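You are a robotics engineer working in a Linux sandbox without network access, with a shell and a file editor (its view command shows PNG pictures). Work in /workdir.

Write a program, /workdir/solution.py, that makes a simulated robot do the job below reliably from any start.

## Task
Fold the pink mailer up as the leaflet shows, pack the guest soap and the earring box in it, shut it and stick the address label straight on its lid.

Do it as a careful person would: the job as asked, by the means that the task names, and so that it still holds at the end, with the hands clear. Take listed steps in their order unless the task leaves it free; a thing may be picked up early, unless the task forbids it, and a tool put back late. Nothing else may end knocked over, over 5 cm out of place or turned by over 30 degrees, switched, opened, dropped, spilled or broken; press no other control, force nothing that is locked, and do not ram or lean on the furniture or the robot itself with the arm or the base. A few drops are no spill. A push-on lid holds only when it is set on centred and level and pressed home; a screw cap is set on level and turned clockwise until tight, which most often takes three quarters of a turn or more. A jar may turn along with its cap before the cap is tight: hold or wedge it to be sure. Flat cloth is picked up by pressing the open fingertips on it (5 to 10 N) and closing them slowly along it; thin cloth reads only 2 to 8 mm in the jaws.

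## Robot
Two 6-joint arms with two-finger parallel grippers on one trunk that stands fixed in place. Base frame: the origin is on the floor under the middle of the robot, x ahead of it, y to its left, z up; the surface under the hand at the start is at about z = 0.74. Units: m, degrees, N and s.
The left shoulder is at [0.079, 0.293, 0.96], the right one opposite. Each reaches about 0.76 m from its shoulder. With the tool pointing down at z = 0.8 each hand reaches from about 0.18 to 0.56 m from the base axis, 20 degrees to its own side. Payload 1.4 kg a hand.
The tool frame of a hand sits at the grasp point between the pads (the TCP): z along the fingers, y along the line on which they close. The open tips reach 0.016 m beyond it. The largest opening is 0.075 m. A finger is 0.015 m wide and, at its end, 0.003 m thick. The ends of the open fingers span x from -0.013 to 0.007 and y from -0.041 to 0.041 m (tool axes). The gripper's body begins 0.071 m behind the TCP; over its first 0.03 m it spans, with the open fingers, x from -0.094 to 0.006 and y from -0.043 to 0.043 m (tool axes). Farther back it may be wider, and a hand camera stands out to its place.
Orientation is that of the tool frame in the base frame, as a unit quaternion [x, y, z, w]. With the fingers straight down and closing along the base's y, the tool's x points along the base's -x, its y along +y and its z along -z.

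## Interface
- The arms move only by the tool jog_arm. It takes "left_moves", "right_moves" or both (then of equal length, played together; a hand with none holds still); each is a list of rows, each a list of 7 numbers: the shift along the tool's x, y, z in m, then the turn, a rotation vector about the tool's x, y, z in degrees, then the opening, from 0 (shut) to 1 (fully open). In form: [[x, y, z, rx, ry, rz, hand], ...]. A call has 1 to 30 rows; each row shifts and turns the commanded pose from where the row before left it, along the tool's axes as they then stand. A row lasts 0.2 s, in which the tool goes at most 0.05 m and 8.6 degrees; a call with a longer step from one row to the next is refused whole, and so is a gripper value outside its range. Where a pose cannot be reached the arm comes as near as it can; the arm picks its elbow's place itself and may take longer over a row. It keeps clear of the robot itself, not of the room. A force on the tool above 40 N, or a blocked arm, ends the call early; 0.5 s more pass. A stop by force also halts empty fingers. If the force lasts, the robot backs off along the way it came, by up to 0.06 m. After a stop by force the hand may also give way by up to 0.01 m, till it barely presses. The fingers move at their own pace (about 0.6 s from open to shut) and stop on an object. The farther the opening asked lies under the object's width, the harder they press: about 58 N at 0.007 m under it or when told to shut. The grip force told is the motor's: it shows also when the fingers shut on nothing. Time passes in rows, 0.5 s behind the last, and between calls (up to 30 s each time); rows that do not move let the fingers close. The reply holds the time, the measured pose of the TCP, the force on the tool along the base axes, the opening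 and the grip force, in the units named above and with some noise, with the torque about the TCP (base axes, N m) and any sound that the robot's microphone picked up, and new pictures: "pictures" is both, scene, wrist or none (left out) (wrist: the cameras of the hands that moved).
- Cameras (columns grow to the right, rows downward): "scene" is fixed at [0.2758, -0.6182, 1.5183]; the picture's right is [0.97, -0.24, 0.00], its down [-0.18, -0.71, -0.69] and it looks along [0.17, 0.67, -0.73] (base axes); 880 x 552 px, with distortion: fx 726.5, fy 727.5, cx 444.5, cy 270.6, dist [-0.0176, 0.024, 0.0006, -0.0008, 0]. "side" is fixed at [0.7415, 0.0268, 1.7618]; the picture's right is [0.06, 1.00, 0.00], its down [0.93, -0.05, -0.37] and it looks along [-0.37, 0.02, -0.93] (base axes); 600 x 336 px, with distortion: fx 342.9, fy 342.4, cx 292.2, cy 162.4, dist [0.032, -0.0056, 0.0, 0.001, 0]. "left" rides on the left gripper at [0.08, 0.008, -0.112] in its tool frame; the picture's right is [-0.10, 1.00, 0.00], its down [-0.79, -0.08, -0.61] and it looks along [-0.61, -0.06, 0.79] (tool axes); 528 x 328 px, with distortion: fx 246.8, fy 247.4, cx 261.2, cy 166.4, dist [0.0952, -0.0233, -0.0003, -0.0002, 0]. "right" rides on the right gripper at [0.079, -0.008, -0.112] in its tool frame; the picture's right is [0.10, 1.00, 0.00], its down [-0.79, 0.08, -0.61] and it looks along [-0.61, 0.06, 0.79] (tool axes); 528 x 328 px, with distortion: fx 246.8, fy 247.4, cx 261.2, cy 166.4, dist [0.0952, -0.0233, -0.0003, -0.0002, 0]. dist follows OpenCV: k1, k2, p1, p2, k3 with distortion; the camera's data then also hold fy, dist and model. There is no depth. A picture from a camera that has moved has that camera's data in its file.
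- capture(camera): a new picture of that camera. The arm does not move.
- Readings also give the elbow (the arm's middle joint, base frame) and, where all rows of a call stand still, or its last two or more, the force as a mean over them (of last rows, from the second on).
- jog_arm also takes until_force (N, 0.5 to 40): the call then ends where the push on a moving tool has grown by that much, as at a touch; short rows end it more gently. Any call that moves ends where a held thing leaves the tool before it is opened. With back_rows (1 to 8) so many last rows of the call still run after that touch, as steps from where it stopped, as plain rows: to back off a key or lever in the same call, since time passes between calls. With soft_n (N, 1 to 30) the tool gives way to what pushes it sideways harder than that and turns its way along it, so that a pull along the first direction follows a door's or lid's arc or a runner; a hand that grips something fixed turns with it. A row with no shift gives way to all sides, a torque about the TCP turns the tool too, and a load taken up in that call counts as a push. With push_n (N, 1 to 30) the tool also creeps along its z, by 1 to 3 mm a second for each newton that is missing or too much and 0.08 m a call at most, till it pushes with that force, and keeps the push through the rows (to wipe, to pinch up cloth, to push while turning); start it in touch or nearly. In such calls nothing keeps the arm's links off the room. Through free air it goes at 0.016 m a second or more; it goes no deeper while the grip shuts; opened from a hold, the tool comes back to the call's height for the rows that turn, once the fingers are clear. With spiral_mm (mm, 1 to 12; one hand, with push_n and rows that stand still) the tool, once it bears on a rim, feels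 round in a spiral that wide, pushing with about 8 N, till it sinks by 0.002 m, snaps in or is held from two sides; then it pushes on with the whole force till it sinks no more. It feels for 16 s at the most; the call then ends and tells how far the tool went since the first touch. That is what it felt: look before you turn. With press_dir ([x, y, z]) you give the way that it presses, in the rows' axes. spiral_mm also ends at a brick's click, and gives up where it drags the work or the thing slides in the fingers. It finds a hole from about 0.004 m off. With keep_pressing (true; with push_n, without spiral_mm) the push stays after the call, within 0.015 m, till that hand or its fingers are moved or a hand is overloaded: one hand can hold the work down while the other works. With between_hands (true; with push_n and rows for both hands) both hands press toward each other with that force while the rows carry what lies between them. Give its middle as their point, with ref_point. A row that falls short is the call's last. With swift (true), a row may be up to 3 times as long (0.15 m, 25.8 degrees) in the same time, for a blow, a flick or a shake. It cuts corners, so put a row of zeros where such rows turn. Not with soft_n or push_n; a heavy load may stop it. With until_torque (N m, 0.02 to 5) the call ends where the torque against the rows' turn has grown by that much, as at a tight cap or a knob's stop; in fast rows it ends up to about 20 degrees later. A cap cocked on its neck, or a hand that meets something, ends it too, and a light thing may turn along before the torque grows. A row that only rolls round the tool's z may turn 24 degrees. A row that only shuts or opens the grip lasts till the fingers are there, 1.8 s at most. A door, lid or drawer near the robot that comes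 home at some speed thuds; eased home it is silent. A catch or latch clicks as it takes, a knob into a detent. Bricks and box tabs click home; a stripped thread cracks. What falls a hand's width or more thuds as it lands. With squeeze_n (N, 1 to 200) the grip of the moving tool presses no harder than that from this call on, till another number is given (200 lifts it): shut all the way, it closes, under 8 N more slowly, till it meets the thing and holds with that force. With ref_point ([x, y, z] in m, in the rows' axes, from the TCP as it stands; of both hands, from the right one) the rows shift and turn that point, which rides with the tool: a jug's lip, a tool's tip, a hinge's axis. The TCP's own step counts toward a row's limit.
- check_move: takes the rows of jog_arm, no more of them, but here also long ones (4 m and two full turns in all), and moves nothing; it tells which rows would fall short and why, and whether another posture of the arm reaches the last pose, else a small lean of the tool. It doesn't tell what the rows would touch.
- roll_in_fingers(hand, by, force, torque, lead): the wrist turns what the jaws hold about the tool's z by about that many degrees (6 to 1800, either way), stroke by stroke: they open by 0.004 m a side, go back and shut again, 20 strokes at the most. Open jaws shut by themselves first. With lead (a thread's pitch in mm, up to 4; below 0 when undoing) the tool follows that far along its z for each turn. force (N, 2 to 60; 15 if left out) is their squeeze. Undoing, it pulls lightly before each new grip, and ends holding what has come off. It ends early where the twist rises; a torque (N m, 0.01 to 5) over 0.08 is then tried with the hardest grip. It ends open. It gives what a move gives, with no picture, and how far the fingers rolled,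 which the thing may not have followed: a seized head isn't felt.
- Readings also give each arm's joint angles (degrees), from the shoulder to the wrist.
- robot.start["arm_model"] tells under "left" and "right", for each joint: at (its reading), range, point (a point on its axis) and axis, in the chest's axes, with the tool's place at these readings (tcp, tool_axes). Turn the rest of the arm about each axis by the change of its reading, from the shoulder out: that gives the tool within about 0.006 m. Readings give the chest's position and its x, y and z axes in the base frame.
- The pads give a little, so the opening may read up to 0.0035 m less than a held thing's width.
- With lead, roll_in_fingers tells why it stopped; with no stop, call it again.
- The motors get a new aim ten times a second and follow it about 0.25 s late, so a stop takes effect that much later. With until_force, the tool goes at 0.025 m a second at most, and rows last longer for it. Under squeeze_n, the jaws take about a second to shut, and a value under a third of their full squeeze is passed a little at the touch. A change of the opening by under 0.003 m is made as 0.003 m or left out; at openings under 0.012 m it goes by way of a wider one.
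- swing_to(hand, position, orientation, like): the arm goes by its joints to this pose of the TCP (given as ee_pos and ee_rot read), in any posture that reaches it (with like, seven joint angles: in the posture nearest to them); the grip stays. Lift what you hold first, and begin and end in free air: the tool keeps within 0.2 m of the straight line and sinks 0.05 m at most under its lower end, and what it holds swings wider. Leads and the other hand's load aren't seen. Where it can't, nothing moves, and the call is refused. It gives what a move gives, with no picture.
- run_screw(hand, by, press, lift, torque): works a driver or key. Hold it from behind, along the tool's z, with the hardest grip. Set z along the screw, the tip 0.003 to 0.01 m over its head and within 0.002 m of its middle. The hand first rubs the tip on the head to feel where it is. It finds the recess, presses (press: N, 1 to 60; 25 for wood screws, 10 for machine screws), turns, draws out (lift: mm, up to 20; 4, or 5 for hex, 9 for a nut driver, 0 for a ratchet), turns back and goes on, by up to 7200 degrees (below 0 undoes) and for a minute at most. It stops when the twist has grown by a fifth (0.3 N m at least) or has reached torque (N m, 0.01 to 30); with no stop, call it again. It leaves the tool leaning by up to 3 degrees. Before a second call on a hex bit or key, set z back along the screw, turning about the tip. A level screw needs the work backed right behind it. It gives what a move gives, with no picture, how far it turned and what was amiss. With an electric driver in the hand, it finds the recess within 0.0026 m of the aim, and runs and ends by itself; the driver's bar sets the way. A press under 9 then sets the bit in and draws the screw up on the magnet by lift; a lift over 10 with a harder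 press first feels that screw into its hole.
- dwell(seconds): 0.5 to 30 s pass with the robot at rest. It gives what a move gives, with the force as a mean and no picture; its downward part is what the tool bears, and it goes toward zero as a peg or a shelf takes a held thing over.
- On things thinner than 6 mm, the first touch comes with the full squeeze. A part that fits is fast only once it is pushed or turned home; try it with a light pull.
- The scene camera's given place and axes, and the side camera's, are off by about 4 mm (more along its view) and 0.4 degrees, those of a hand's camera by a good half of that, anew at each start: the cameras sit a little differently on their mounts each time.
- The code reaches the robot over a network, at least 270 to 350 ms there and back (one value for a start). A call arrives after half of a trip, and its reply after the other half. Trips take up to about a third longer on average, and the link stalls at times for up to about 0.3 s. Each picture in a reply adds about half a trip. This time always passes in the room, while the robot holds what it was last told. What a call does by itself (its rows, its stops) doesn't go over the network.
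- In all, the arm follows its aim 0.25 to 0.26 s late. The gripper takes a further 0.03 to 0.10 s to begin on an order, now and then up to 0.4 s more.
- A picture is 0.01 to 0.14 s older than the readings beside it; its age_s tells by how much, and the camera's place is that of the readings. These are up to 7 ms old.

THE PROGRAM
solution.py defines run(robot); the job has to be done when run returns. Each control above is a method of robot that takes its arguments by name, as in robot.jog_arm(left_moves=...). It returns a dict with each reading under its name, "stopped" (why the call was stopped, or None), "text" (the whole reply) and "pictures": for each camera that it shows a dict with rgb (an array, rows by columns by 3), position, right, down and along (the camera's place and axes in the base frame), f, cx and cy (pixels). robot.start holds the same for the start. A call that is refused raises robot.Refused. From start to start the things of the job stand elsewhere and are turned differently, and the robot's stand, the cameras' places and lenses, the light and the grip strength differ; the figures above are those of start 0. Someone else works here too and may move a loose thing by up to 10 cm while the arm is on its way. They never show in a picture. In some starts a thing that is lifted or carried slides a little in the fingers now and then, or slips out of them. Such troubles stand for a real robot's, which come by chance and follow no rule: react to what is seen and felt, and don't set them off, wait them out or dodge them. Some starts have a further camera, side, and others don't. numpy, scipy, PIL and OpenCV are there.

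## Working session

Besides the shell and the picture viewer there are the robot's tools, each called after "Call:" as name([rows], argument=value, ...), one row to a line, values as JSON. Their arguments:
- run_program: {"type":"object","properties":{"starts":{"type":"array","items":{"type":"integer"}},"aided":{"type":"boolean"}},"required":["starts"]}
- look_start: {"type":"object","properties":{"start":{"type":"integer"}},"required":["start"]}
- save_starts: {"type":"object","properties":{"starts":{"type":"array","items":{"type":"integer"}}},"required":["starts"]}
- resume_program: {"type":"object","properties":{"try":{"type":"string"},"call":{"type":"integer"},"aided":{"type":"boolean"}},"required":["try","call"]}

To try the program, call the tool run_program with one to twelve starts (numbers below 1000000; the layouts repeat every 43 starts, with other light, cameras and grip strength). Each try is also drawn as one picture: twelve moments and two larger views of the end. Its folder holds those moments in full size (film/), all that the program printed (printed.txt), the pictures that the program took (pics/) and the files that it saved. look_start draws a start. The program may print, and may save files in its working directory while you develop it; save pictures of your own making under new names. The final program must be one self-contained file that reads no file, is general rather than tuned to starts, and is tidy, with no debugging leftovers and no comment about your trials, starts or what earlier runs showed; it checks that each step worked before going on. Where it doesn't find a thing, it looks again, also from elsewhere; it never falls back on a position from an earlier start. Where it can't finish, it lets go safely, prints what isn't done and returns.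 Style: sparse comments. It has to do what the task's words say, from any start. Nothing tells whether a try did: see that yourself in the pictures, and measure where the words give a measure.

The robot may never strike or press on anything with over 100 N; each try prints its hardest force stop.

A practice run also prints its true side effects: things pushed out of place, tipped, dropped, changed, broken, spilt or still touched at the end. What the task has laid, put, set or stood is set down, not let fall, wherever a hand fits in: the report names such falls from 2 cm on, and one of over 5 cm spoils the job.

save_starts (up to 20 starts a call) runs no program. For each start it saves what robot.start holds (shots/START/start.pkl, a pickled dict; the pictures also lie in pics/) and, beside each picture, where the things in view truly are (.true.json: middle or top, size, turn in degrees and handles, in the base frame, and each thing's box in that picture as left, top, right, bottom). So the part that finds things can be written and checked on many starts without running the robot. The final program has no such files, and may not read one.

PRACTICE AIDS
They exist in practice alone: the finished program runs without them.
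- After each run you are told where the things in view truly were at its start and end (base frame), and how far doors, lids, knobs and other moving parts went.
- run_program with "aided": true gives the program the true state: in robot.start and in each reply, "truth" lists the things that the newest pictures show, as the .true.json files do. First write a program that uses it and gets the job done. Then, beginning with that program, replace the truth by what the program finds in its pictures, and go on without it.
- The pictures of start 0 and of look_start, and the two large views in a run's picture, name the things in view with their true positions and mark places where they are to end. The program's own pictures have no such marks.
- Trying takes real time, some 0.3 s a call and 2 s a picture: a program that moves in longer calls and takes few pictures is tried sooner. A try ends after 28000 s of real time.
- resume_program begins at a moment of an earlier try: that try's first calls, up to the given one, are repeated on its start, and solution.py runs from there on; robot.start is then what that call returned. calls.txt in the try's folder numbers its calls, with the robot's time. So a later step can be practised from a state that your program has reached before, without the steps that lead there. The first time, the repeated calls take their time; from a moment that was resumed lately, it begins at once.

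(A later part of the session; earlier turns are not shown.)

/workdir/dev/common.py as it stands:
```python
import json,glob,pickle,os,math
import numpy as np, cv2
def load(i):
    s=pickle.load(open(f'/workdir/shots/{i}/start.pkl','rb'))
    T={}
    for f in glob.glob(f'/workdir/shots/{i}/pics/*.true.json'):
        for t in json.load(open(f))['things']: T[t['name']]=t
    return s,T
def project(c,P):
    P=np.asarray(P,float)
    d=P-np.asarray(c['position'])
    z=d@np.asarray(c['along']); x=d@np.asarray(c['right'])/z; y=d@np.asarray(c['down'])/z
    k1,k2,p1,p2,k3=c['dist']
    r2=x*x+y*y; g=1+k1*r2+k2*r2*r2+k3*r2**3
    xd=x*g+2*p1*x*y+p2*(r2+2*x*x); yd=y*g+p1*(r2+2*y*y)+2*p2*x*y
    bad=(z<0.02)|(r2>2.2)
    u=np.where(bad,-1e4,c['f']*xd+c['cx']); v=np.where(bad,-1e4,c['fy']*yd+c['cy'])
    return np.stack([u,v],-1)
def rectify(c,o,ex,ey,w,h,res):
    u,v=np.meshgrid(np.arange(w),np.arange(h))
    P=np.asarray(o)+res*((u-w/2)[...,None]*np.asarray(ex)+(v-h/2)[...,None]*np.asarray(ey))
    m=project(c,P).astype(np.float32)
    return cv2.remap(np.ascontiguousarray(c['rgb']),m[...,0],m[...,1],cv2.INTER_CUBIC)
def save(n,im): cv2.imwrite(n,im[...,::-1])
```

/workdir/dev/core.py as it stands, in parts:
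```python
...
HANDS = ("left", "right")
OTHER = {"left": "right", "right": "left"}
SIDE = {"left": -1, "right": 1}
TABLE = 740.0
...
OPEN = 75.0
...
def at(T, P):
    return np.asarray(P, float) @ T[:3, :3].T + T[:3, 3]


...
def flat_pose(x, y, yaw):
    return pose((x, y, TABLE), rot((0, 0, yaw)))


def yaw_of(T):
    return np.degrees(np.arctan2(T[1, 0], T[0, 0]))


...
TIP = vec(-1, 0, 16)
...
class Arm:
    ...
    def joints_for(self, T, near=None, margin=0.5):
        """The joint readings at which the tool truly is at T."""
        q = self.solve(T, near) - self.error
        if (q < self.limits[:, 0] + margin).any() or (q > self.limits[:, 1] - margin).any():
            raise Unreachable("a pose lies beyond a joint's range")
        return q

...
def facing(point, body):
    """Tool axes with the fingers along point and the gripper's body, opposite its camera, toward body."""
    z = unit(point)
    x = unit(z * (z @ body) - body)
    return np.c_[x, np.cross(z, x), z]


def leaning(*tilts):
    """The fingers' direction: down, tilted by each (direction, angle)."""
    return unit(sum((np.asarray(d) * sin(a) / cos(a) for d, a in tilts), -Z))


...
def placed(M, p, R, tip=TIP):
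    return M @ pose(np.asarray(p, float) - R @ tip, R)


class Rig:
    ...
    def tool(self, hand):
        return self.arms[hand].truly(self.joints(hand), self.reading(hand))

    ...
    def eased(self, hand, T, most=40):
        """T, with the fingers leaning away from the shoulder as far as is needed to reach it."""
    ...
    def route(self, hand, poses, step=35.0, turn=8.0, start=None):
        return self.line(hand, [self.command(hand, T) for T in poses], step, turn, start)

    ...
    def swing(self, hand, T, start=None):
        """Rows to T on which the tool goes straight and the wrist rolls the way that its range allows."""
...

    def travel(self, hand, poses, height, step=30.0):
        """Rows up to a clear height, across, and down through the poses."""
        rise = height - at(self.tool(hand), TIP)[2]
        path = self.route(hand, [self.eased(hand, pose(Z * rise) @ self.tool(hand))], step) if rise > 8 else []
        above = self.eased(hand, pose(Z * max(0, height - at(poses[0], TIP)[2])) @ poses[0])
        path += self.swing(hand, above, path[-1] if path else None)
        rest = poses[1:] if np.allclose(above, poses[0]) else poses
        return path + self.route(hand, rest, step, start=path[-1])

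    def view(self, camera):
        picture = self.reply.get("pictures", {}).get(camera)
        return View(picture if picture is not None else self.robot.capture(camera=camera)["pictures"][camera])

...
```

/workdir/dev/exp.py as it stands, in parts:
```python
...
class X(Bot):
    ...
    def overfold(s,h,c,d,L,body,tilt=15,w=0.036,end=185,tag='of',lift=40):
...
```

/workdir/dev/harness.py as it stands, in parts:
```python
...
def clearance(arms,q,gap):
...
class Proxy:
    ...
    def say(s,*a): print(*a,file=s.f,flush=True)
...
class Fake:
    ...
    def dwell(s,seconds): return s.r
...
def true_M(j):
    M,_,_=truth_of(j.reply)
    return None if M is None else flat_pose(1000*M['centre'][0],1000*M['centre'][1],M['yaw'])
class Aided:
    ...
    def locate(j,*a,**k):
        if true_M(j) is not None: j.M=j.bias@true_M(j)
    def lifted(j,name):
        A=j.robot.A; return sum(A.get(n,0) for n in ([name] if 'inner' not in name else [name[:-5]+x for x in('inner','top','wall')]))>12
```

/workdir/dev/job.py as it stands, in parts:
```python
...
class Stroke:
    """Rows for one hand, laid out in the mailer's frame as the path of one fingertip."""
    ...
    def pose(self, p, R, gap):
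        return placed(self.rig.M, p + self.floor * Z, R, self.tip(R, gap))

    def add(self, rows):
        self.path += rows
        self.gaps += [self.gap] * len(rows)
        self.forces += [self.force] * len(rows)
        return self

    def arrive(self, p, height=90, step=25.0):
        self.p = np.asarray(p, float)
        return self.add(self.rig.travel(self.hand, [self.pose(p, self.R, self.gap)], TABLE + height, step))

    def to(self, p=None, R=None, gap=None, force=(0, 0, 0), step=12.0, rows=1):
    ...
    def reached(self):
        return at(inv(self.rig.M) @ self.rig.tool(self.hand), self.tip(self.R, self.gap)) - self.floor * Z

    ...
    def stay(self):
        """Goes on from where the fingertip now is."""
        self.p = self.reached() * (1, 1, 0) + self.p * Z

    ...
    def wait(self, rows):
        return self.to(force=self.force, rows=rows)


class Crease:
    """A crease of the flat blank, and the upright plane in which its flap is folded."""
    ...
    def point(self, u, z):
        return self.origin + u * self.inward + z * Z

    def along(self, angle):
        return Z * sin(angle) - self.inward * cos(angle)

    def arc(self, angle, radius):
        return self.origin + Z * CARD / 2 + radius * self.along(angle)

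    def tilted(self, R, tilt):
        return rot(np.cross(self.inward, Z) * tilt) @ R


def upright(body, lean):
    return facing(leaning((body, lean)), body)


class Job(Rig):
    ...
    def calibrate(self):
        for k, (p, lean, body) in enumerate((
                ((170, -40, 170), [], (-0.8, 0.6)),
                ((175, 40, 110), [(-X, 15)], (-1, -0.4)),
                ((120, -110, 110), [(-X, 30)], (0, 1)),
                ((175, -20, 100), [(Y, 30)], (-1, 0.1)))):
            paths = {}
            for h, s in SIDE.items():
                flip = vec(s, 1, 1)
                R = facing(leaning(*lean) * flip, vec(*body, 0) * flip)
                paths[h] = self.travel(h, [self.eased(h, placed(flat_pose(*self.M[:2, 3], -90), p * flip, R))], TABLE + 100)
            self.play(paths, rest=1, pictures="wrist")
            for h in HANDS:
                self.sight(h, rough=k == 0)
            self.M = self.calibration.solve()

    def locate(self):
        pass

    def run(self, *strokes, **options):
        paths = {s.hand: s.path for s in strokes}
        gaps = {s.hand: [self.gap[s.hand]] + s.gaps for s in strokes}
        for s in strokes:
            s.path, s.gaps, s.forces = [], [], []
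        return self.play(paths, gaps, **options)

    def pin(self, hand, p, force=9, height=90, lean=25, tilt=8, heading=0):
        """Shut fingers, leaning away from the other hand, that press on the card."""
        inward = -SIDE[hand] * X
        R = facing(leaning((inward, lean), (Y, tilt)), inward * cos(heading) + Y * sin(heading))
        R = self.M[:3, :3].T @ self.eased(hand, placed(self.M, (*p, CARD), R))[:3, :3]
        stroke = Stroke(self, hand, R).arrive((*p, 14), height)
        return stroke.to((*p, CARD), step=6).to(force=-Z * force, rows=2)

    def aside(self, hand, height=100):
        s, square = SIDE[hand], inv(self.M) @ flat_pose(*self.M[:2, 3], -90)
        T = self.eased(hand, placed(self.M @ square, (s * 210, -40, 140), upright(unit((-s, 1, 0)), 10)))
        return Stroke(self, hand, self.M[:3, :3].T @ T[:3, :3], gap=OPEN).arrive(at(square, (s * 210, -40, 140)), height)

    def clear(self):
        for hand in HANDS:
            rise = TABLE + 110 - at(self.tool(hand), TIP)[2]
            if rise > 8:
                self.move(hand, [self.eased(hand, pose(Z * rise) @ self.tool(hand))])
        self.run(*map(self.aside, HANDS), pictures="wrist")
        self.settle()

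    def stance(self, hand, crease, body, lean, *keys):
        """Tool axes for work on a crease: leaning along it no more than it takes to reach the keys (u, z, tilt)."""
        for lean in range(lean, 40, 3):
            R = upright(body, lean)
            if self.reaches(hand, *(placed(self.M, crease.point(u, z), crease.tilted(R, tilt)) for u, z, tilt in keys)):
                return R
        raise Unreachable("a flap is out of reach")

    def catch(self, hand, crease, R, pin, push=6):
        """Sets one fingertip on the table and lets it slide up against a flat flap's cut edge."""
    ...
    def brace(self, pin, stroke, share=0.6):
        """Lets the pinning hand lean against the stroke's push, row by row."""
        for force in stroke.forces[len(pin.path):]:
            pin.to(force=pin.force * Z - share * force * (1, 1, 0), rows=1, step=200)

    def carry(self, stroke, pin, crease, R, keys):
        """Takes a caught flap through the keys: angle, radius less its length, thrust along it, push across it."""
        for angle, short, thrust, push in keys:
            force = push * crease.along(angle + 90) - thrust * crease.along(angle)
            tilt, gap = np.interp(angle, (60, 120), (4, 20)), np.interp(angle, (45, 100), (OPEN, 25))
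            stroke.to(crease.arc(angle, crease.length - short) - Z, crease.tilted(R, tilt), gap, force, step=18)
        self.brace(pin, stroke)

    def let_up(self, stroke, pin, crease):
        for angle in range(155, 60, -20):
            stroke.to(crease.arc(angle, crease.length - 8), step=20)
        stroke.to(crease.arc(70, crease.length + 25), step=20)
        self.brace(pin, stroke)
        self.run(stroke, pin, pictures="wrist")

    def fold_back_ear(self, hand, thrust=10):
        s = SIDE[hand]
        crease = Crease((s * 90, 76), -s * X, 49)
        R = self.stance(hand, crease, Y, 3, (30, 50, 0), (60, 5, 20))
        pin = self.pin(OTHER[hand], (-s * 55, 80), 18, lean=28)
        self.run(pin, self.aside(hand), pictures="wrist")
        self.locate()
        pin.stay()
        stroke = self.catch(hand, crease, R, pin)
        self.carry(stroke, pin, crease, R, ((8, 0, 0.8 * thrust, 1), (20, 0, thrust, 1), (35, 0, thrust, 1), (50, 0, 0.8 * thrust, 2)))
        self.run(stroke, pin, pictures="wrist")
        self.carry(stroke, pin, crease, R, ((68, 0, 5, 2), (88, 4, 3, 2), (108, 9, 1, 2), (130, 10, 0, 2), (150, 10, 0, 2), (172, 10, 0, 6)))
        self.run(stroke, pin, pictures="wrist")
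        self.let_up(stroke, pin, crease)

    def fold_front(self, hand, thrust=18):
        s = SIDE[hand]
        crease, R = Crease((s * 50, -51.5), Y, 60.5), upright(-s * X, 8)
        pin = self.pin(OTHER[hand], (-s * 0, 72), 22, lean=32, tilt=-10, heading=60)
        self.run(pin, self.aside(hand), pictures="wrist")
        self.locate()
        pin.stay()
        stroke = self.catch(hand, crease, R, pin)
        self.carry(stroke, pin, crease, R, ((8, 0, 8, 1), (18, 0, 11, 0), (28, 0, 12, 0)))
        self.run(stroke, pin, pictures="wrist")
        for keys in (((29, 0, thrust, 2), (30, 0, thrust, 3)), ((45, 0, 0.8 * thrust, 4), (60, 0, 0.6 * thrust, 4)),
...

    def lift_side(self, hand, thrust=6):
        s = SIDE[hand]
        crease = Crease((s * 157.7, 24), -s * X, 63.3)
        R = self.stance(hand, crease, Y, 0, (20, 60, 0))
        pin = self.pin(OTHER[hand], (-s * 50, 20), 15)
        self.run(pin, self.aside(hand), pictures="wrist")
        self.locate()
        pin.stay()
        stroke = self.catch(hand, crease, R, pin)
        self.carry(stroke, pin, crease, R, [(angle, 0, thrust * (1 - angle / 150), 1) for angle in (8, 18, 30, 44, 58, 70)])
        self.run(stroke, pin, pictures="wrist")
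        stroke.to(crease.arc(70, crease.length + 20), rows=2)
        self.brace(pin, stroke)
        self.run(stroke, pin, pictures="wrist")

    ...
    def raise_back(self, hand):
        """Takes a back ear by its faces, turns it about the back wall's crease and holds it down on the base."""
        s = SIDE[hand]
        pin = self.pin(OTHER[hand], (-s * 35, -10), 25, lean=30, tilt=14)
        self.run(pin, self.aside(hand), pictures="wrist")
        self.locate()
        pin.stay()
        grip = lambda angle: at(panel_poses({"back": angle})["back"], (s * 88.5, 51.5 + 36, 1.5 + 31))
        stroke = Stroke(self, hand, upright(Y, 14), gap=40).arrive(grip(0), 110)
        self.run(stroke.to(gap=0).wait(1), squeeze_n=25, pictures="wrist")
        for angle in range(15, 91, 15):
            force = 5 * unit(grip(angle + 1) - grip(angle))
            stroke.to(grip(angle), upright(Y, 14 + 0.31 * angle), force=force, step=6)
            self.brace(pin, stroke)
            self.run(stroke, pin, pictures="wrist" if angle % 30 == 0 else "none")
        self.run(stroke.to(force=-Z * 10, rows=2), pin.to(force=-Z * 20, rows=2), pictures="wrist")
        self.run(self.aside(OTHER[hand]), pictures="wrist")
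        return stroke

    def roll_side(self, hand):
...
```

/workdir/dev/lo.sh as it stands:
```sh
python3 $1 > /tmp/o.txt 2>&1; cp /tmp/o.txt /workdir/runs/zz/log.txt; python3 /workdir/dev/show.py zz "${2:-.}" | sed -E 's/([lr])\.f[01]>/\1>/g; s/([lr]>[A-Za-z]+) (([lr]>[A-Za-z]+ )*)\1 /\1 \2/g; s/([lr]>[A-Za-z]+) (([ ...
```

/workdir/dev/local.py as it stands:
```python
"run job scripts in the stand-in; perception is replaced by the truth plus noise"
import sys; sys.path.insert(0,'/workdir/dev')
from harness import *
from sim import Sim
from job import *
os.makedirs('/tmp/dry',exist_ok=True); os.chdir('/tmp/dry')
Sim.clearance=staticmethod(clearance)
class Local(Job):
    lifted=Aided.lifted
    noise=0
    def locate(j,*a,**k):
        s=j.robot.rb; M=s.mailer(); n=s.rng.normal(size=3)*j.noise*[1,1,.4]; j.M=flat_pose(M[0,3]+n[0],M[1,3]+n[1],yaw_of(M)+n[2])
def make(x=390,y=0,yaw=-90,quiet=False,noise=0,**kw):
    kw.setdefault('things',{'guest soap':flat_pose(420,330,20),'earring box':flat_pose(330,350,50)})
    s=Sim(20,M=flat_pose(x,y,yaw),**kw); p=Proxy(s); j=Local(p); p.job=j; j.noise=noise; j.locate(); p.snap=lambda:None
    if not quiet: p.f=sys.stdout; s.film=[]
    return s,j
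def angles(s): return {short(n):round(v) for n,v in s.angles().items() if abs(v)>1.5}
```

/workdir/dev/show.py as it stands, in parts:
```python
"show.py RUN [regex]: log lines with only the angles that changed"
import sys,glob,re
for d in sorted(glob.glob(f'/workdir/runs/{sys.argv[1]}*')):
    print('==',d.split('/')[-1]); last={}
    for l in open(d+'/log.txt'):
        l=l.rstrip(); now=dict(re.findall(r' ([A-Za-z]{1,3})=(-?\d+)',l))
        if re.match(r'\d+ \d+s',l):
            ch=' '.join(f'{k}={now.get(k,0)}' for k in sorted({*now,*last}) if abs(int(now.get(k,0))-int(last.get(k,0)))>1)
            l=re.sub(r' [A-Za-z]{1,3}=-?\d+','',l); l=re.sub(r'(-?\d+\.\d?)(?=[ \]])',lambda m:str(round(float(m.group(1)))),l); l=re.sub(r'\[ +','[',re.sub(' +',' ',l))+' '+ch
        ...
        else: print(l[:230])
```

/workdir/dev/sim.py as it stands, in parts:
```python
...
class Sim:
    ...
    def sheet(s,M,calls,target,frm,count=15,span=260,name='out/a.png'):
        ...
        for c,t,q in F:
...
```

View /workdir/out/leaf.png

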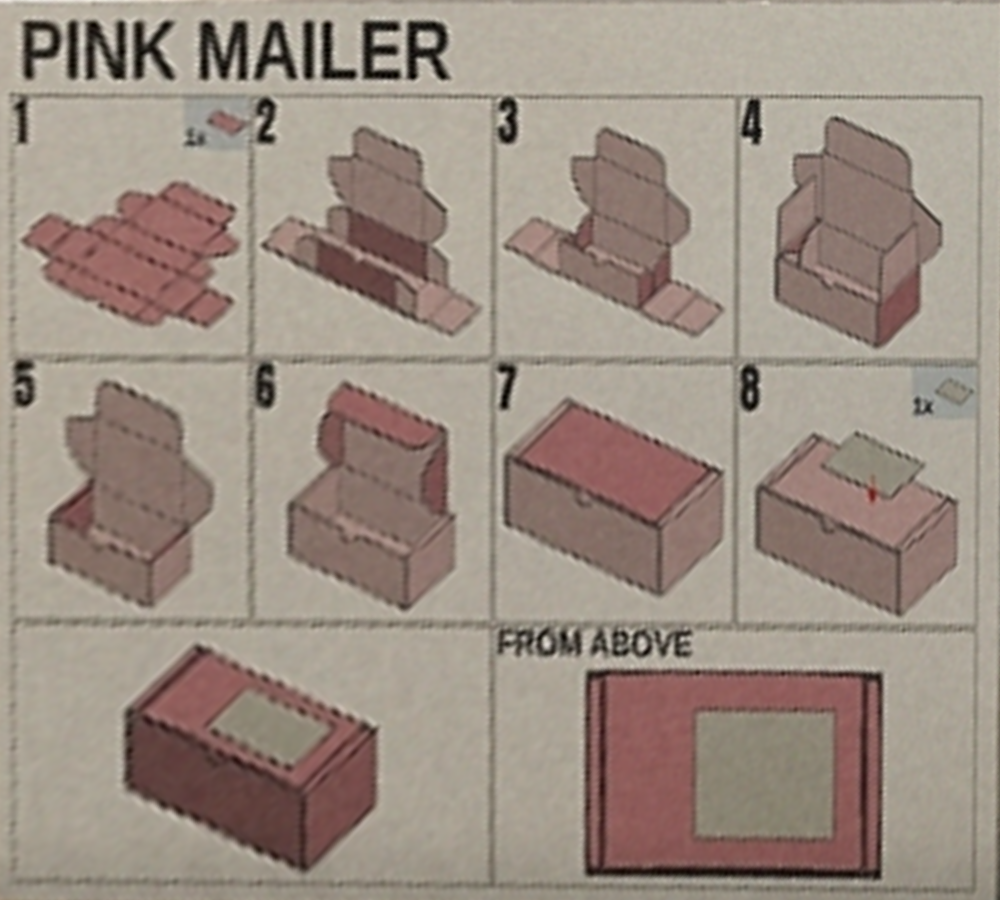

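```bash
cd /workdir
python3 - <<'E'
import re
p='/workdir/dev/core.py'; s=open(p).read()
old=s[s.index("    def travel(self"):s.index("    def view(self, camera)")]
new='''    def rise(self, hand, height, step=30.0):
        lack = height - at(self.tool(hand), TIP)[2]
        return self.route(hand, [self.eased(hand, pose(Z * lack) @ self.tool(hand))], step) if lack > 8 else []

    def cross(self, hand, T, height, step=30.0, start=None):
        """Rows across at a clear height and down to T."""
        above = self.eased(hand, pose(Z * max(0, height - at(T, TIP)[2])) @ T)
        path = self.swing(hand, above, start)
        return path if np.allclose(above, T) else path + self.route(hand, [T], step, start=path[-1])

'''
s=s.replace(old,new); open(p,'w').write(s)
p='/workdir/dev/job.py'; s=open(p).read()
s=s.replace('''        self.p = np.asarray(p, float)
        return self.add(self.rig.travel(self.hand, [self.pose(p, self.R, self.gap)], TABLE + height, step))
''','''        gap, self.gap, self.p = self.gap, self.rig.gap[self.hand], np.asarray(p, float)
        self.add(self.rig.rise(self.hand, TABLE + height, step))
        self.gap = gap
        start = self.path[-1] if self.path else None
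        return self.add(self.rig.cross(self.hand, self.pose(p, self.R, gap), TABLE + height, step, start))
''')
s=s.replace("paths[h] = self.travel(h, [self.eased(h, placed(flat_pose(*self.M[:2, 3], -90), p * flip, R))], TABLE + 100)",
"paths[h] = self.cross(h, self.eased(h, placed(flat_pose(*self.M[:2, 3], -90), p * flip, R)), TABLE + 100)")
s=s.replace('''    def pin(self, hand, p, force=9, height=90, lean=25, tilt=8, heading=0):''','''    def pin(self, hand, p, force=9, height=90, lean=25, tilt=8, heading=0, above=14):''')
s=s.replace("stroke = Stroke(self, hand, R).arrive((*p, 14), height)","stroke = Stroke(self, hand, R).arrive((*p, above), height)")
old=s[s.index("    def carry(self"):s.index("    def lift_side(self")]
new='''    def carry(self, stroke, pin, crease, R, keys):
        """Takes a flap through the keys: angle, radius less its length, tilt, opening, thrust along it, push across it."""
        for angle, short, tilt, gap, thrust, push in keys:
            force = push * crease.along(angle + 90) - thrust * crease.along(angle)
            stroke.to(crease.arc(angle, crease.length - short) - Z, crease.tilted(R, tilt), gap, force, step=18)
        self.brace(pin, stroke)

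    def let_up(self, stroke, pin, crease):
        for angle in range(155, 60, -20):
            stroke.to(crease.arc(angle, crease.length - 8), step=20)
        stroke.to(crease.arc(70, crease.length + 25), step=20)
        self.brace(pin, stroke)
        self.run(stroke, pin, pictures="wrist")

    def fold_back_ear(self, hand, thrust=10):
        s = SIDE[hand]
        crease = Crease((s * 90, 76), -s * X, 49)
        R = self.stance(hand, crease, Y, 3, (30, 50, 0), (60, 5, 20))
        pin = self.pin(OTHER[hand], (-s * 55, 80), 18, lean=28)
        self.run(pin, self.aside(hand), pictures="wrist")
        self.locate()
        pin.stay()
        if self.angles.get(hand + " back ear", 0) < 12:
            stroke = self.catch(hand, crease, R, pin)
            self.carry(stroke, pin, crease, R, [(angle, 0, 4, OPEN, share * thrust, 1)
                                                for angle, share in ((8, 0.8), (20, 1), (35, 1), (50, 0.8))])
            self.carry(stroke, pin, crease, R, ((68, 0, 6, 55, 5, 2), (88, 4, 12, 35, 3, 2)))
        else:
            stroke = Stroke(self, hand, crease.tilted(R, 20), -crease.inward, 35).arrive(crease.point(-58, 4), 70)
            self.carry(stroke, pin, crease, R, [(angle, short, 20, 35, 0, 1) for angle, short in ((4, 4), (20, 7), (45, 10), (68, 10), (88, 10))])
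        self.run(stroke, pin, pictures="wrist")
        self.carry(stroke, pin, crease, R, [(angle, 10, 20, 25, 0, push) for angle, push in ((108, 2), (130, 3), (150, 3), (172, 9))])
        self.run(stroke, pin, pictures="wrist")
        self.let_up(stroke, pin, crease)

    def fold_front(self, hand, thrust=11):
        s = SIDE[hand]
        whole, crease, R = Crease((s * 62, 51.5), Y, 163.5), Crease((s * 62, -51.5), Y, 60.5), upright(-s * X, 10)
        pin = self.pin(OTHER[hand], (-s * 5, 76), 20, lean=32, tilt=-10, heading=60)
        self.run(pin, self.aside(hand), pictures="wrist")
        self.locate()
        pin.stay()
        stroke = self.catch(hand, whole, R, pin)
        self.carry(stroke, pin, whole, R, [(angle, 0, 4, OPEN, share * thrust, 1) for angle, share in
                                           ((3, 0.8), (8, 1), (14, 1), (21, 0.9), (28, 0.7), (35, 0.6))])
        self.run(stroke, pin, pictures="wrist")
        stroke.to(whole.arc(30, 166), step=20).to(whole.arc(18, 176), step=20)
        stroke.to(crease.point(-74, 9), crease.tilted(R, 28), 45, step=15).to(crease.point(-42, 9))
        self.brace(pin, stroke)
        self.run(stroke, pin, pictures="wrist")
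        pin = self.pin(OTHER[hand], (-s * 12, 21), 22, 35, lean=36, tilt=-18, heading=65, above=24)
        self.run(pin, pictures="wrist")
        pin.stay()
        for keys in (((30, 13, 28, 45, 0, 3), (50, 10, 26, 40, 0, 4)), ((70, 9, 24, 35, 0, 5), (90, 9, 22, 30, 0, 6)),
                     ((105, 9, 20, 25, 0, 6), (120, 9, 20, 25, 0, 7)), ((135, 9, 20, 25, 0, 7), (150, 9, 20, 25, 0, 8)),
                     ((162, 9, 20, 25, 0, 10), (172, 9, 20, 25, 0, 20))):
            self.carry(stroke, pin, crease, upright(-s * X, 10 + keys[0][0] / 30), keys)
            self.run(stroke, pin, pictures="wrist")
        self.let_up(stroke, pin, crease)

'''
s=s.replace(old,new)
s=s.replace("[(angle, 0, thrust * (1 - angle / 150), 1) for angle in (8, 18, 30, 44, 58, 70)]","[(angle, 0, 4, OPEN, thrust * (1 - angle / 150), 1) for angle in (8, 18, 30, 44, 58, 70)]")
s=s.replace('''        stroke = Stroke(self, hand, upright(Y, 14), gap=40).arrive(grip(0), 110)
        self.run(stroke.to(gap=0).wait(1), squeeze_n=25, pictures="wrist")
        for angle in range(15, 91, 15):''','''        start = self.angles.get("back", 0)
        stroke = Stroke(self, hand, upright(Y, 14 + 0.31 * start), gap=40).arrive(grip(start), 110)
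        self.run(stroke.to(gap=0).wait(1), squeeze_n=25, pictures="wrist")
        for angle in range(30, 91, 15):''')
open(p,'w').write(s)
p='/workdir/dev/harness.py'; s=open(p).read()
s=s.replace('''        if true_M(j) is not None: j.M=j.bias@true_M(j)
''','''        if true_M(j) is not None: j.M=j.bias@true_M(j)
        j.angles=dict(j.robot.A)
''')
open(p,'w').write(s)
p='/workdir/dev/local.py'; s=open(p).read()
s=s.replace("yaw_of(M)+n[2])\n","yaw_of(M)+n[2]); j.angles=s.angles()\n")
open(p,'w').write(s)
E
cat > dev/first.py <<'E'
from core import *
def attempt(j,f,*a,**k):
    try: f(*a,**k); return True
    except Trouble as e: j.robot.say('TROUBLE',f.__name__,a,e); j.clear()
def first_half(j):
    A=lambda n:j.robot.A.get(n,0)
    def until(test,f,*a,n=2):
        for _ in range(n):
            if not test(): attempt(j,f,*a)
    attempt(j,j.bring,flat_pose(405,-25,-90))
    for h in HANDS: until(lambda:A(h+' back ear')>70,j.fold_back_ear,h,n=3); j.clear()
    for h in HANDS: until(lambda:A(h+' top')>9,j.lift_side,h); j.clear()
    until(lambda:A('front')>55,j.fold_front,'left'); j.clear()
    if A('front')>55:
        for h in HANDS: until(lambda:A(h+' front ear')>70,j.fold_front_ear,h); j.clear()
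    if A('right back ear')>60:
        j.raise_back('right'); j.locate(); j.roll_side('left'); j.robot.dwell(seconds=1)
E
cat > /tmp/a.py <<'E'
import sys; sys.path.insert(0,'/workdir/dev')
from local import *
s,j=make(405,-25,-90,angles={'left back ear':92,'right back ear':92,'left top':14,'right top':14,'left inner':8,'right inner':8})
j.fold_front('left'); j.clear()
s.sheet(j.M,range(2,13),(0,-20,30),(-1,-0.25,0.3),count=20,span=330)
E
sh dev/lo.sh /tmp/a.py; SAT=100 sh dev/lo.sh /tmp/a.py
```

```text
== zz
1 4s fold_front:239 l[-209 -38 142] F[0 0 0] w75 r[5 78 4 ] F[0 0 20] w-2 M(-0,-0,0)  r>back LBE=92 LI=8 LT=14 RBE=92 RI=8 RT=14
2 8s catch:188 l[-60 -82 4] F[-1 0 13] w75 M(-0,-0,0)  l>table r>back 
3 12s fold_front:245 l[-60 -43 96] F[0 -6 2] w75 r[5 77 4 ] F[0 3 22] w-2 M(-1,9,-1,t31)  l>front l>table r>back B=32 F=6
4 16s fold_front:249 l[-60 -76 20] F[0 -1 0] w45 r[6 76 4 ] F[0 1 21] w-2 M(-1,2,-1,t11)  l>front r>back NEAR (18, 'fore', 'trunk', 10) B=11 F=0
5 19s fold_front:251 r[14 20 7 ] F[-2 0 28] w-2 M(3,3,-1,t5)  l>front r>back r>base r.palm>RBE NEAR (31, 'fore', 'trunk', 0) B=7 F=12
6 21s fold_front:257 l[-59 -63 50] F[0 -3 -3] w40 r[14 21 7] F[-1 2 33] w-2 M(3,3,-1,t5)  l>front r>base r.palm>RBE NEAR (31, 'fore', 'trunk', 0) F=42
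7 22s fold_front:257 l[-60 -36 60] F[-1 -5 -2] w30 r[14 22 7] F[-1 4 30] w-2 M(2,5,-3,t5)  l>front r>base r.palm>RBE B=5 F=77
8 24s fold_front:257 l[-62 -14 51] F[-2 -5 2] w25 r[15 24 4] F[-5 3 32] w-2 M(0,11,-6)  l>front r>base r.palm>RBE B=1 F=102 RBE=94
9 25s fold_front:257 l[-60 9 37] F[-1 -4 11] w25 r[16 24 4] F[-3 1 31] w-2 M(0,12,-7)  l>front r>base r.palm>RBE F=136
10 26s fold_front:257 l[-59 18 20] F[0 -3 24] w25 r[17 23 4] F[-2 0 30] w-2 M(0,13,-7)  l>front r>base r.palm>RBE F=163 RBE=92
11 29s let_up:212 l[-54 -69 87] F[0 0 0] w25 r[18 24 4] F[-1 0 33] w-2 M(0,13,-7)  l>front r>base r.palm>RBE F=85
12 30s clear:171 l[-53 -68 109 ] F[0 0 0] w25 M(1,13,-7)  r>base r.palm>RBE 
13 32s clear:171 r[20 26 106] F[0 0 0] w-2 M(7,17,-6,t8)  r>base r.palm>RBE B=9
14 34s clear:172 l[-207 -33 142] F[0 0 0] w75 r[204 -40 140] F[0 0 0] w75 M(7,17,-6,t8) 
== zz
1 4s fold_front:239 l[-209 -38 142] F[0 0 0] w75 r[5 78 4 ] F[0 0 20] w-2 M(-0,-0,0)  r>back LBE=92 LI=8 LT=14 RBE=92 RI=8 RT=14
2 8s catch:188 l[-60 -82 4] F[-1 0 13] w75 M(-0,-0,0)  l>table r>back 
3 12s fold_front:245 l[-57 -33 98] F[0 0 0] w75 r[5 76 4 ] F[0 3 20] w-2 M(-1,1,-1,t11)  l>front l>table r>back B=12
4 16s fold_front:249 l[-60 -78 19] F[-1 -2 0] w45 r[6 76 4 ] F[0 0 20] w-2 M(-1,1,-1,t10)  l>front r>back NEAR (18, 'fore', 'trunk', 10) B=10
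5 19s fold_front:251 r[14 21 7] F[-1 1 28] w-2 M(3,3,-1,t5)  l>front r>back r>base r.palm>RBE NEAR (31, 'fore', 'trunk', 0) B=7 F=10
6 21s fold_front:257 l[-59 -69 46 ] F[0 -3 -5] w40 r[14 22 9] F[0 4 29] w-2 M(3,4,-2,t8)  l>front r>base r.palm>RBE NEAR (31, 'fore', 'trunk', 0) B=9 F=30
7 22s fold_front:257 l[-66 -51 53] F[-3 -9 -2] w30 r[12 25 8 ] F[0 7 31] w-2 M(-0,9,-5,t6)  l>front r>base r.palm>RBE B=7 F=51 RBE=94
8 24s fold_front:257 l[-75 -39 40] F[-4 -10 0] w26 r[11 32 5] F[-2 6 32] w-2 M(-2,21,-11,t2)  l>front r>base r.palm>RBE B=3 F=53 RBE=99
9 25s fold_front:257 l[-82 -37 19 ] F[-5 -15 14] w27 r[13 37 4] F[0 5 29] w-2 M(-0,31,-15)  l>front r>base r.palm>RBE B=0 F=36 RBE=104
10 26s fold_front:257 l[-84 -37 11] F[-2 -31 58] w31 r[13 37 4] F[0 4 29] w-2 M(0,33,-16)  l>front r>base r.palm>RBE FORCE 73 B=2 F=26 RBE=106
11 29s let_up:212 l[-54 -69 87] F[0 0 0] w25 r[14 36 4] F[-1 2 28] w-2 M(1,33,-16)  l>front r>base r.palm>RBE FORCE 44 RBE=108
12 30s clear:171 l[-53 -68 109 ] F[0 0 0] w25 M(1,33,-16)  r>base r.palm>RBE 
13 32s clear:171 r[14 37 106] F[0 0 0] w-2 M(9,34,-14,t8)  r>base r.palm>RBE B=8 RBE=92
14 34s clear:172 l[-207 -33 142] F[0 0 0] w75 r[204 -40 140] F[0 0 0] w75 M(9,34,-14,t8) 
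```

```bash
cd /workdir && cat > /tmp/t.py <<'E'
import sys; sys.path.insert(0,'/workdir/dev')
from local import *
import itertools
s,j=make(415,-25,-90,quiet=True)
res=[]
for x0,lean,x1,pl,pt,ph in itertools.product((-22,-35),(22,30,38),(5,18),(30,38),(0,-10,-18),(0,30,60)):
    c=Crease((x0,-51.5),Y,60.5); R=upright(X,lean); worst=(999,); tr=999
    try:
        inward=-X; Rp=facing(leaning((inward,pl),(Y,pt)),inward*cos(ph)+Y*sin(ph)); Tp=placed(j.M,(x1,21,3),Rp); qp=j.arms['right'].joints_for(Tp,margin=3)
        for ang,tilt,gap in ((10,26,45),(50,24,40),(90,22,30),(135,20,25),(172,20,25)):
            st=Stroke(j,'left',c.tilted(R,tilt),-Y,gap); T=st.pose(c.arc(ang,52),st.R,gap); q=j.arms['left'].joints_for(T,margin=3)
            worst=min(worst,clearance(j.arms,{'left':q,'right':qp},{'left':gap,'right':0})+(ang,))
        low=min(at(inv(j.M)@Tp,(x,y,-71))[2] for x in(-94,6) for y in(-43,43))
        res.append((worst,x0,lean,x1,pl,pt,ph,round(low)))
    except Unreachable as e: pass
res.sort(key=lambda r:-r[0][0])
print(len(res))
for r in res[:10]: print(r)
print()
for r in [r for r in res if r[1]==-22 and r[3]==5][:8]: print(r)
E
python3 /tmp/t.py
```

```text
216
((47, 'tip', 'tip', 172), -35, 38, 18, 38, 0, 60, 46)
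((47, 'tip', 'tip', 172), -35, 38, 18, 38, -10, 60, 44)
((47, 'tip', 'tip', 172), -35, 38, 18, 38, -18, 60, 41)
((45, 'tip', 'finger', 172), -35, 38, 18, 38, -10, 30, 48)
((45, 'tip', 'finger', 172), -35, 38, 18, 38, -18, 30, 43)
((44, 'tip', 'finger', 172), -35, 38, 18, 30, 0, 60, 58)
((44, 'tip', 'finger', 172), -35, 38, 18, 30, -10, 60, 55)
((43, 'tip', 'finger', 172), -35, 38, 18, 30, -18, 60, 52)
((42, 'fore', 'trunk', 10), -35, 30, 18, 38, 0, 60, 46)
((42, 'fore', 'trunk', 10), -35, 30, 18, 38, -10, 60, 44)

((22, 'tip', 'finger', 172), -22, 38, 5, 38, 0, 60, 46)
((22, 'tip', 'finger', 172), -22, 38, 5, 38, -10, 60, 44)
((22, 'tip', 'finger', 172), -22, 38, 5, 38, -18, 60, 41)
((21, 'finger', 'finger', 172), -22, 30, 5, 38, 0, 60, 46)
((21, 'tip', 'finger', 172), -22, 30, 5, 38, -10, 60, 44)
((21, 'tip', 'finger', 172), -22, 30, 5, 38, -18, 60, 41)
((21, 'tip', 'finger', 172), -22, 38, 5, 38, -10, 30, 48)
((21, 'tip', 'finger', 172), -22, 38, 5, 38, -18, 30, 43)
```

```bash
cd /workdir && python3 - <<'E'
p='/workdir/dev/job.py'; s=open(p).read()
old=s[s.index("    def fold_front(self"):s.index("    def lift_side(self")]
new='''    def fold_front(self, hand, thrust=11):
        s = SIDE[hand]
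        whole, R = Crease((s * 55, 51.5), Y, 163.5), upright(-s * X, 10)
        pin = self.pin(OTHER[hand], (-s * 5, 76), 20, lean=32, tilt=-10, heading=60)
        self.run(pin, self.aside(hand), pictures="wrist")
        self.locate()
        pin.stay()
        stroke = self.catch(hand, whole, R, pin)
        self.carry(stroke, pin, whole, R, [(angle, 0, 4, OPEN, share * thrust, 1) for angle, share in
                                           ((3, 0.8), (8, 1), (14, 1), (21, 0.9), (28, 0.7), (35, 0.6))])
        self.run(stroke, pin, pictures="wrist")
        stroke.to(whole.arc(30, 166), step=20).to(whole.arc(20, 176), step=20)
        crease, R = Crease((s * 32, -51.5), Y, 60.5), upright(-s * X, 28)
        stroke.to(crease.point(-72, 10), crease.tilted(R, 22), 45, step=15).to(crease.point(-44, 10))
        self.brace(pin, stroke)
        self.run(stroke, pin, pictures="wrist")
        pin = self.pin(OTHER[hand], (-s * 12, 21), 22, 35, lean=35, tilt=-6, heading=45, above=24)
        self.run(pin, pictures="wrist")
        pin.stay()
        push = 3
        for angle in (35, 55, 72, 90, 108, 126, 144, 160, 172):
            self.carry(stroke, pin, crease, R, [(angle, 10, 21, max(25, 52 - angle / 3), 0, push)])
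            self.run(stroke, pin, pictures="wrist" if angle in (90, 172) else "none")
            push = np.clip(push + 0.5 + 0.3 * (stroke.p - stroke.reached()) @ crease.along(angle + 90), 2, 22)
            self.robot.say("   lag", stroke.p - stroke.reached(), "push", round(push, 1))
        self.run(stroke.to(force=-Z * (push + 10), rows=2))
        self.let_up(stroke, pin, crease)

'''
s=s.replace(old,new); open(p,'w').write(s)
E
cat > /tmp/a.py <<'E'
import sys; sys.path.insert(0,'/workdir/dev')
from local import *
s,j=make(410,-25,-90)
j.fold_front('left'); j.clear()
s.sheet(j.M,range(4,17),(0,-20,30),(-1,-0.25,0.3),count=20,span=330)
E
(SAT=100 python3 /tmp/a.py > /tmp/o2.txt 2>&1 &) ; sh dev/lo.sh /tmp/a.py; sleep 3; cp /tmp/o2.txt runs/zz/log.txt; python3 dev/show.py zz | cut -c1-170
```

```text
== zz
1 4s fold_front:239 l[-209 -38 142] F[0 0 0] w75 r[5 78 4] F[0 0 20] w-2 M(-0,-0,0)  r>back 
2 8s catch:188 l[-52 -82 4] F[-1 0 13] w75 M(-0,-0,0)  l>table r>back 
3 12s fold_front:245 l[-53 -44 97] F[-1 -6 2] w75 r[5 76 4 ] F[0 3 21] w-2 M(-1,9,-1,t31)  l>front l>table r>back B=32 F=6
4 16s fold_front:250 l[-27 -80 20] F[0 -2 0] w45 r[5 76 4] F[0 0 20] w-2 M(-1,2,-1,t11)  l>front r>back B=11 F=0
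5 20s fold_front:252 r[10 24 5] F[0 0 24] w-2 M(3,3,-1)  l>front r>base r>back F=19
6 21s fold_front:257 l[-29 -77 37] F[-1 -3 -3] w40 r[10 24 5] F[0 2 24] w-2 M(2,3,-1)  l>front r>base F=36
   lag [1.5 1.7 2.4] push 4.4
7 22s fold_front:257 l[-28 -68 49] F[-2 -4 -1] w34 r[10 24 5] F[0 2 24] w-2 M(2,3,-1)  l>front r>base F=52
   lag [0.9 2.2 1.8] push 5.7
8 24s fold_front:257 l[-27 -52 58] F[1 -4 -2] w28 r[10 23 5] F[0 2 24] w-2 M(2,3,-1)  l>front r>base F=72
   lag [ 0.2 -3.3 -1.6] push 5.1
9 25s fold_front:257 l[-27 -38 60] F[-1 -5 1] w25 r[10 23 5] F[0 2 23] w-2 M(2,4,-1)  l>front r>base F=89
   lag [-0.1 -2.5 -1.9] push 4.9
10 26s fold_front:257 l[-27 -23 58] F[1 -5 2] w25 r[10 22 5] F[0 2 23] w-2 M(2,4,-2)  l>front r>base F=106
   lag [-0.6 -2.5 -2.2] push 4.9
11 27s fold_front:257 l[-26 -9 51] F[1 -4 4] w25 r[10 22 5] F[0 1 23] w-2 M(2,4,-2)  l>front r>base F=123
   lag [-0.9 -2.  -2.6] push 5.3
12 29s fold_front:257 l[-26 1 41] F[-2 -5 11] w25 r[10 22 5] F[1 2 25] w-2 M(2,4,-2)  l>front r>base F=139
   lag [-1.5 -1.1 -3.9] push 6.6
13 30s fold_front:257 l[-25 8 30] F[-4 -6 15] w25 r[10 22 5] F[0 2 22] w-2 M(3,5,-2)  l>front r>base F=154
   lag [-2.4 -1.1 -5.2] push 8.4
14 31s fold_front:257 l[-24 11 21] F[-3 -5 19] w25 r[10 22 5 ] F[0 1 21] w-2 M(3,5,-2)  l>front r>base F=166
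   lag [-3.4 -1.9 -6.5] push 10.8
15 33s fold_front:260 l[-24 11 18] F[0 -1 22] w25 M(3,5,-2)  l>front r>base F=170
16 35s let_up:212 l[-24 -69 90] F[0 0 0] w25 r[10 22 5] F[0 0 23] w-2 M(3,5,-2)  l>front r>base F=88
17 36s clear:171 l[-23 -68 109] F[0 0 0] w25 M(3,5,-2)  r>base 
18 38s clear:171 r[11 25 107 ] F[0 0 0] w-2 M(11,9,-1,t11)  r>base 
19 40s clear:172 l[-204 -34 142] F[0 0 0] w75 r[204 -39 140] F[0 0 0] w75 M(11,9,-2,t11) 
== zz
1 4s fold_front:239 l[-209 -38 142] F[0 0 0] w75 r[5 78 4] F[0 0 20] w-2 M(-0,-0,0) !! hits: r.f1>back 
2 8s catch:188 l[-52 -82 4] F[-1 0 13] w75 M(-0,-0,0) !! hits: l.f1>table r.f1>back 
3 12s fold_front:245 l[-49 -32 98] F[0 0 0] w75 r[5 76 4] F[0 3 19] w-2 M(-1,1,-1,t12) !! hits: l.f1>front l.f1>table r.f1>back B=12
4 16s fold_front:250 l[-27 -82 20] F[0 -3 1] w45 r[5 76 4 ] F[0 1 21] w-2 M(-1,1,-1,t10) !! hits: l.f0>front l.f1>front r.f1>back B=10
5 20s fold_front:252 r[10 24 5] F[0 0 20] w-2 M(3,2,-1) !! hits: l.f1>front r.f1>back r.f1>base F=17
6 21s fold_front:257 l[-31 -81 34] F[-1 -3 -5] w41 r[10 24 6] F[0 2 24] w-2 M(2,3,-1,t1) !! hits: l.f1>front r.f0>base r.f1>base F=26
   lag [3.6 6.  4.9] push 5.7
7 22s fold_front:257 l[-33 -75 43] F[-3 -7 -4] w34 r[9 25 6] F[0 4 24] w-2 M(2,5,-2,t1) !! hits: l.f1>front r.f0>base r.f1>base F=38
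   lag [5.6 9.9 6.6] push 9.8
8 24s fold_front:257 l[-34 -61 51] F[-1 -10 -3] w29 r[10 27 5] F[0 7 24] w-2 M(2,8,-4) !! hits: l.f1>front r.f0>base r.f1>base F=55
   lag [6.7 6.7 4.6] push 12.6
9 25s fold_front:257 l[-33 -43 57 ] F[-1 -14 2] w26 r[10 27 5] F[0 9 25] w-2 M(2,10,-4) !! hits: l.f1>front r.f1>base F=74
   lag [5.5 2.2 1.1] push 13.8
10 26s fold_front:257 l[-33 -31 54] F[-2 -16 9] w26 r[10 28 5] F[1 8 24] w-2 M(1,13,-6) !! hits: l.f1>front r.f1>base F=82
   lag [5.6 5.7 1.1] push 15.8
11 27s fold_front:257 l[-31 -20 48] F[-5 -20 22] w26 r[10 27 5] F[1 8 24] w-2 M(2,15,-7) !! hits: l.f1>front r.f1>base F=93
   lag [ 4.2  9.  -0. ] push 18.5
12 29s fold_front:257 l[-33 -25 24 ] F[0 -15 10] w26 r[10 27 5] F[1 6 24] w-2 M(2,16,-7) !! hits: l.f1>front r.f1>base F=76
   lag [ 6.5 25.9 12.2] push 20.6
13 30s fold_front:257 l[-40 -25 6] F[1 -12 11] w26 r[10 27 5] F[0 5 23] w-2 M(1,18,-8) !! hits: l.f1>front l.f1>table r.f1>base F=70
   lag [13.6 32.5 17. ] push 19.6
14 31s fold_front:257 l[-40 -25 6 ] F[-10 -17 47] w25 r[10 27 5] F[1 2 23] w-2 M(1,19,-9) !! hits: l.f1>front l.f1>table r.f1>base FORCE 51 
   lag [13.6 34.8  6.9] push 19.5
15 33s fold_front:260 l[-40 -25 6] F[-8 -12 55] w25 M(1,21,-9) !! hits: l.f1>front l.f1>table r.f1>base FORCE 58 
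16 35s let_up:212 l[-24 -69 90] F[0 0 0] w25 r[10 29 5] F[0 0 23] w-2 M(1,23,-10) !! hits: l.f1>front l.f1>table r.f0>base r.f1>base FORCE 40 F=48
17 36s clear:171 l[-23 -68 109] F[0 0 0] w25 M(1,23,-10) !! hits: r.f0>base r.f1>base 
18 38s clear:171 r[10 31 107 ] F[0 0 0] w-2 M(10,24,-9,t10) !! hits: r.f0>base r.f1>base 
19 40s clear:172 l[-204 -34 142] F[0 0 0] w75 r[204 -36 140] F[0 0 0] w75 M(9,24,-10,t10) 
```

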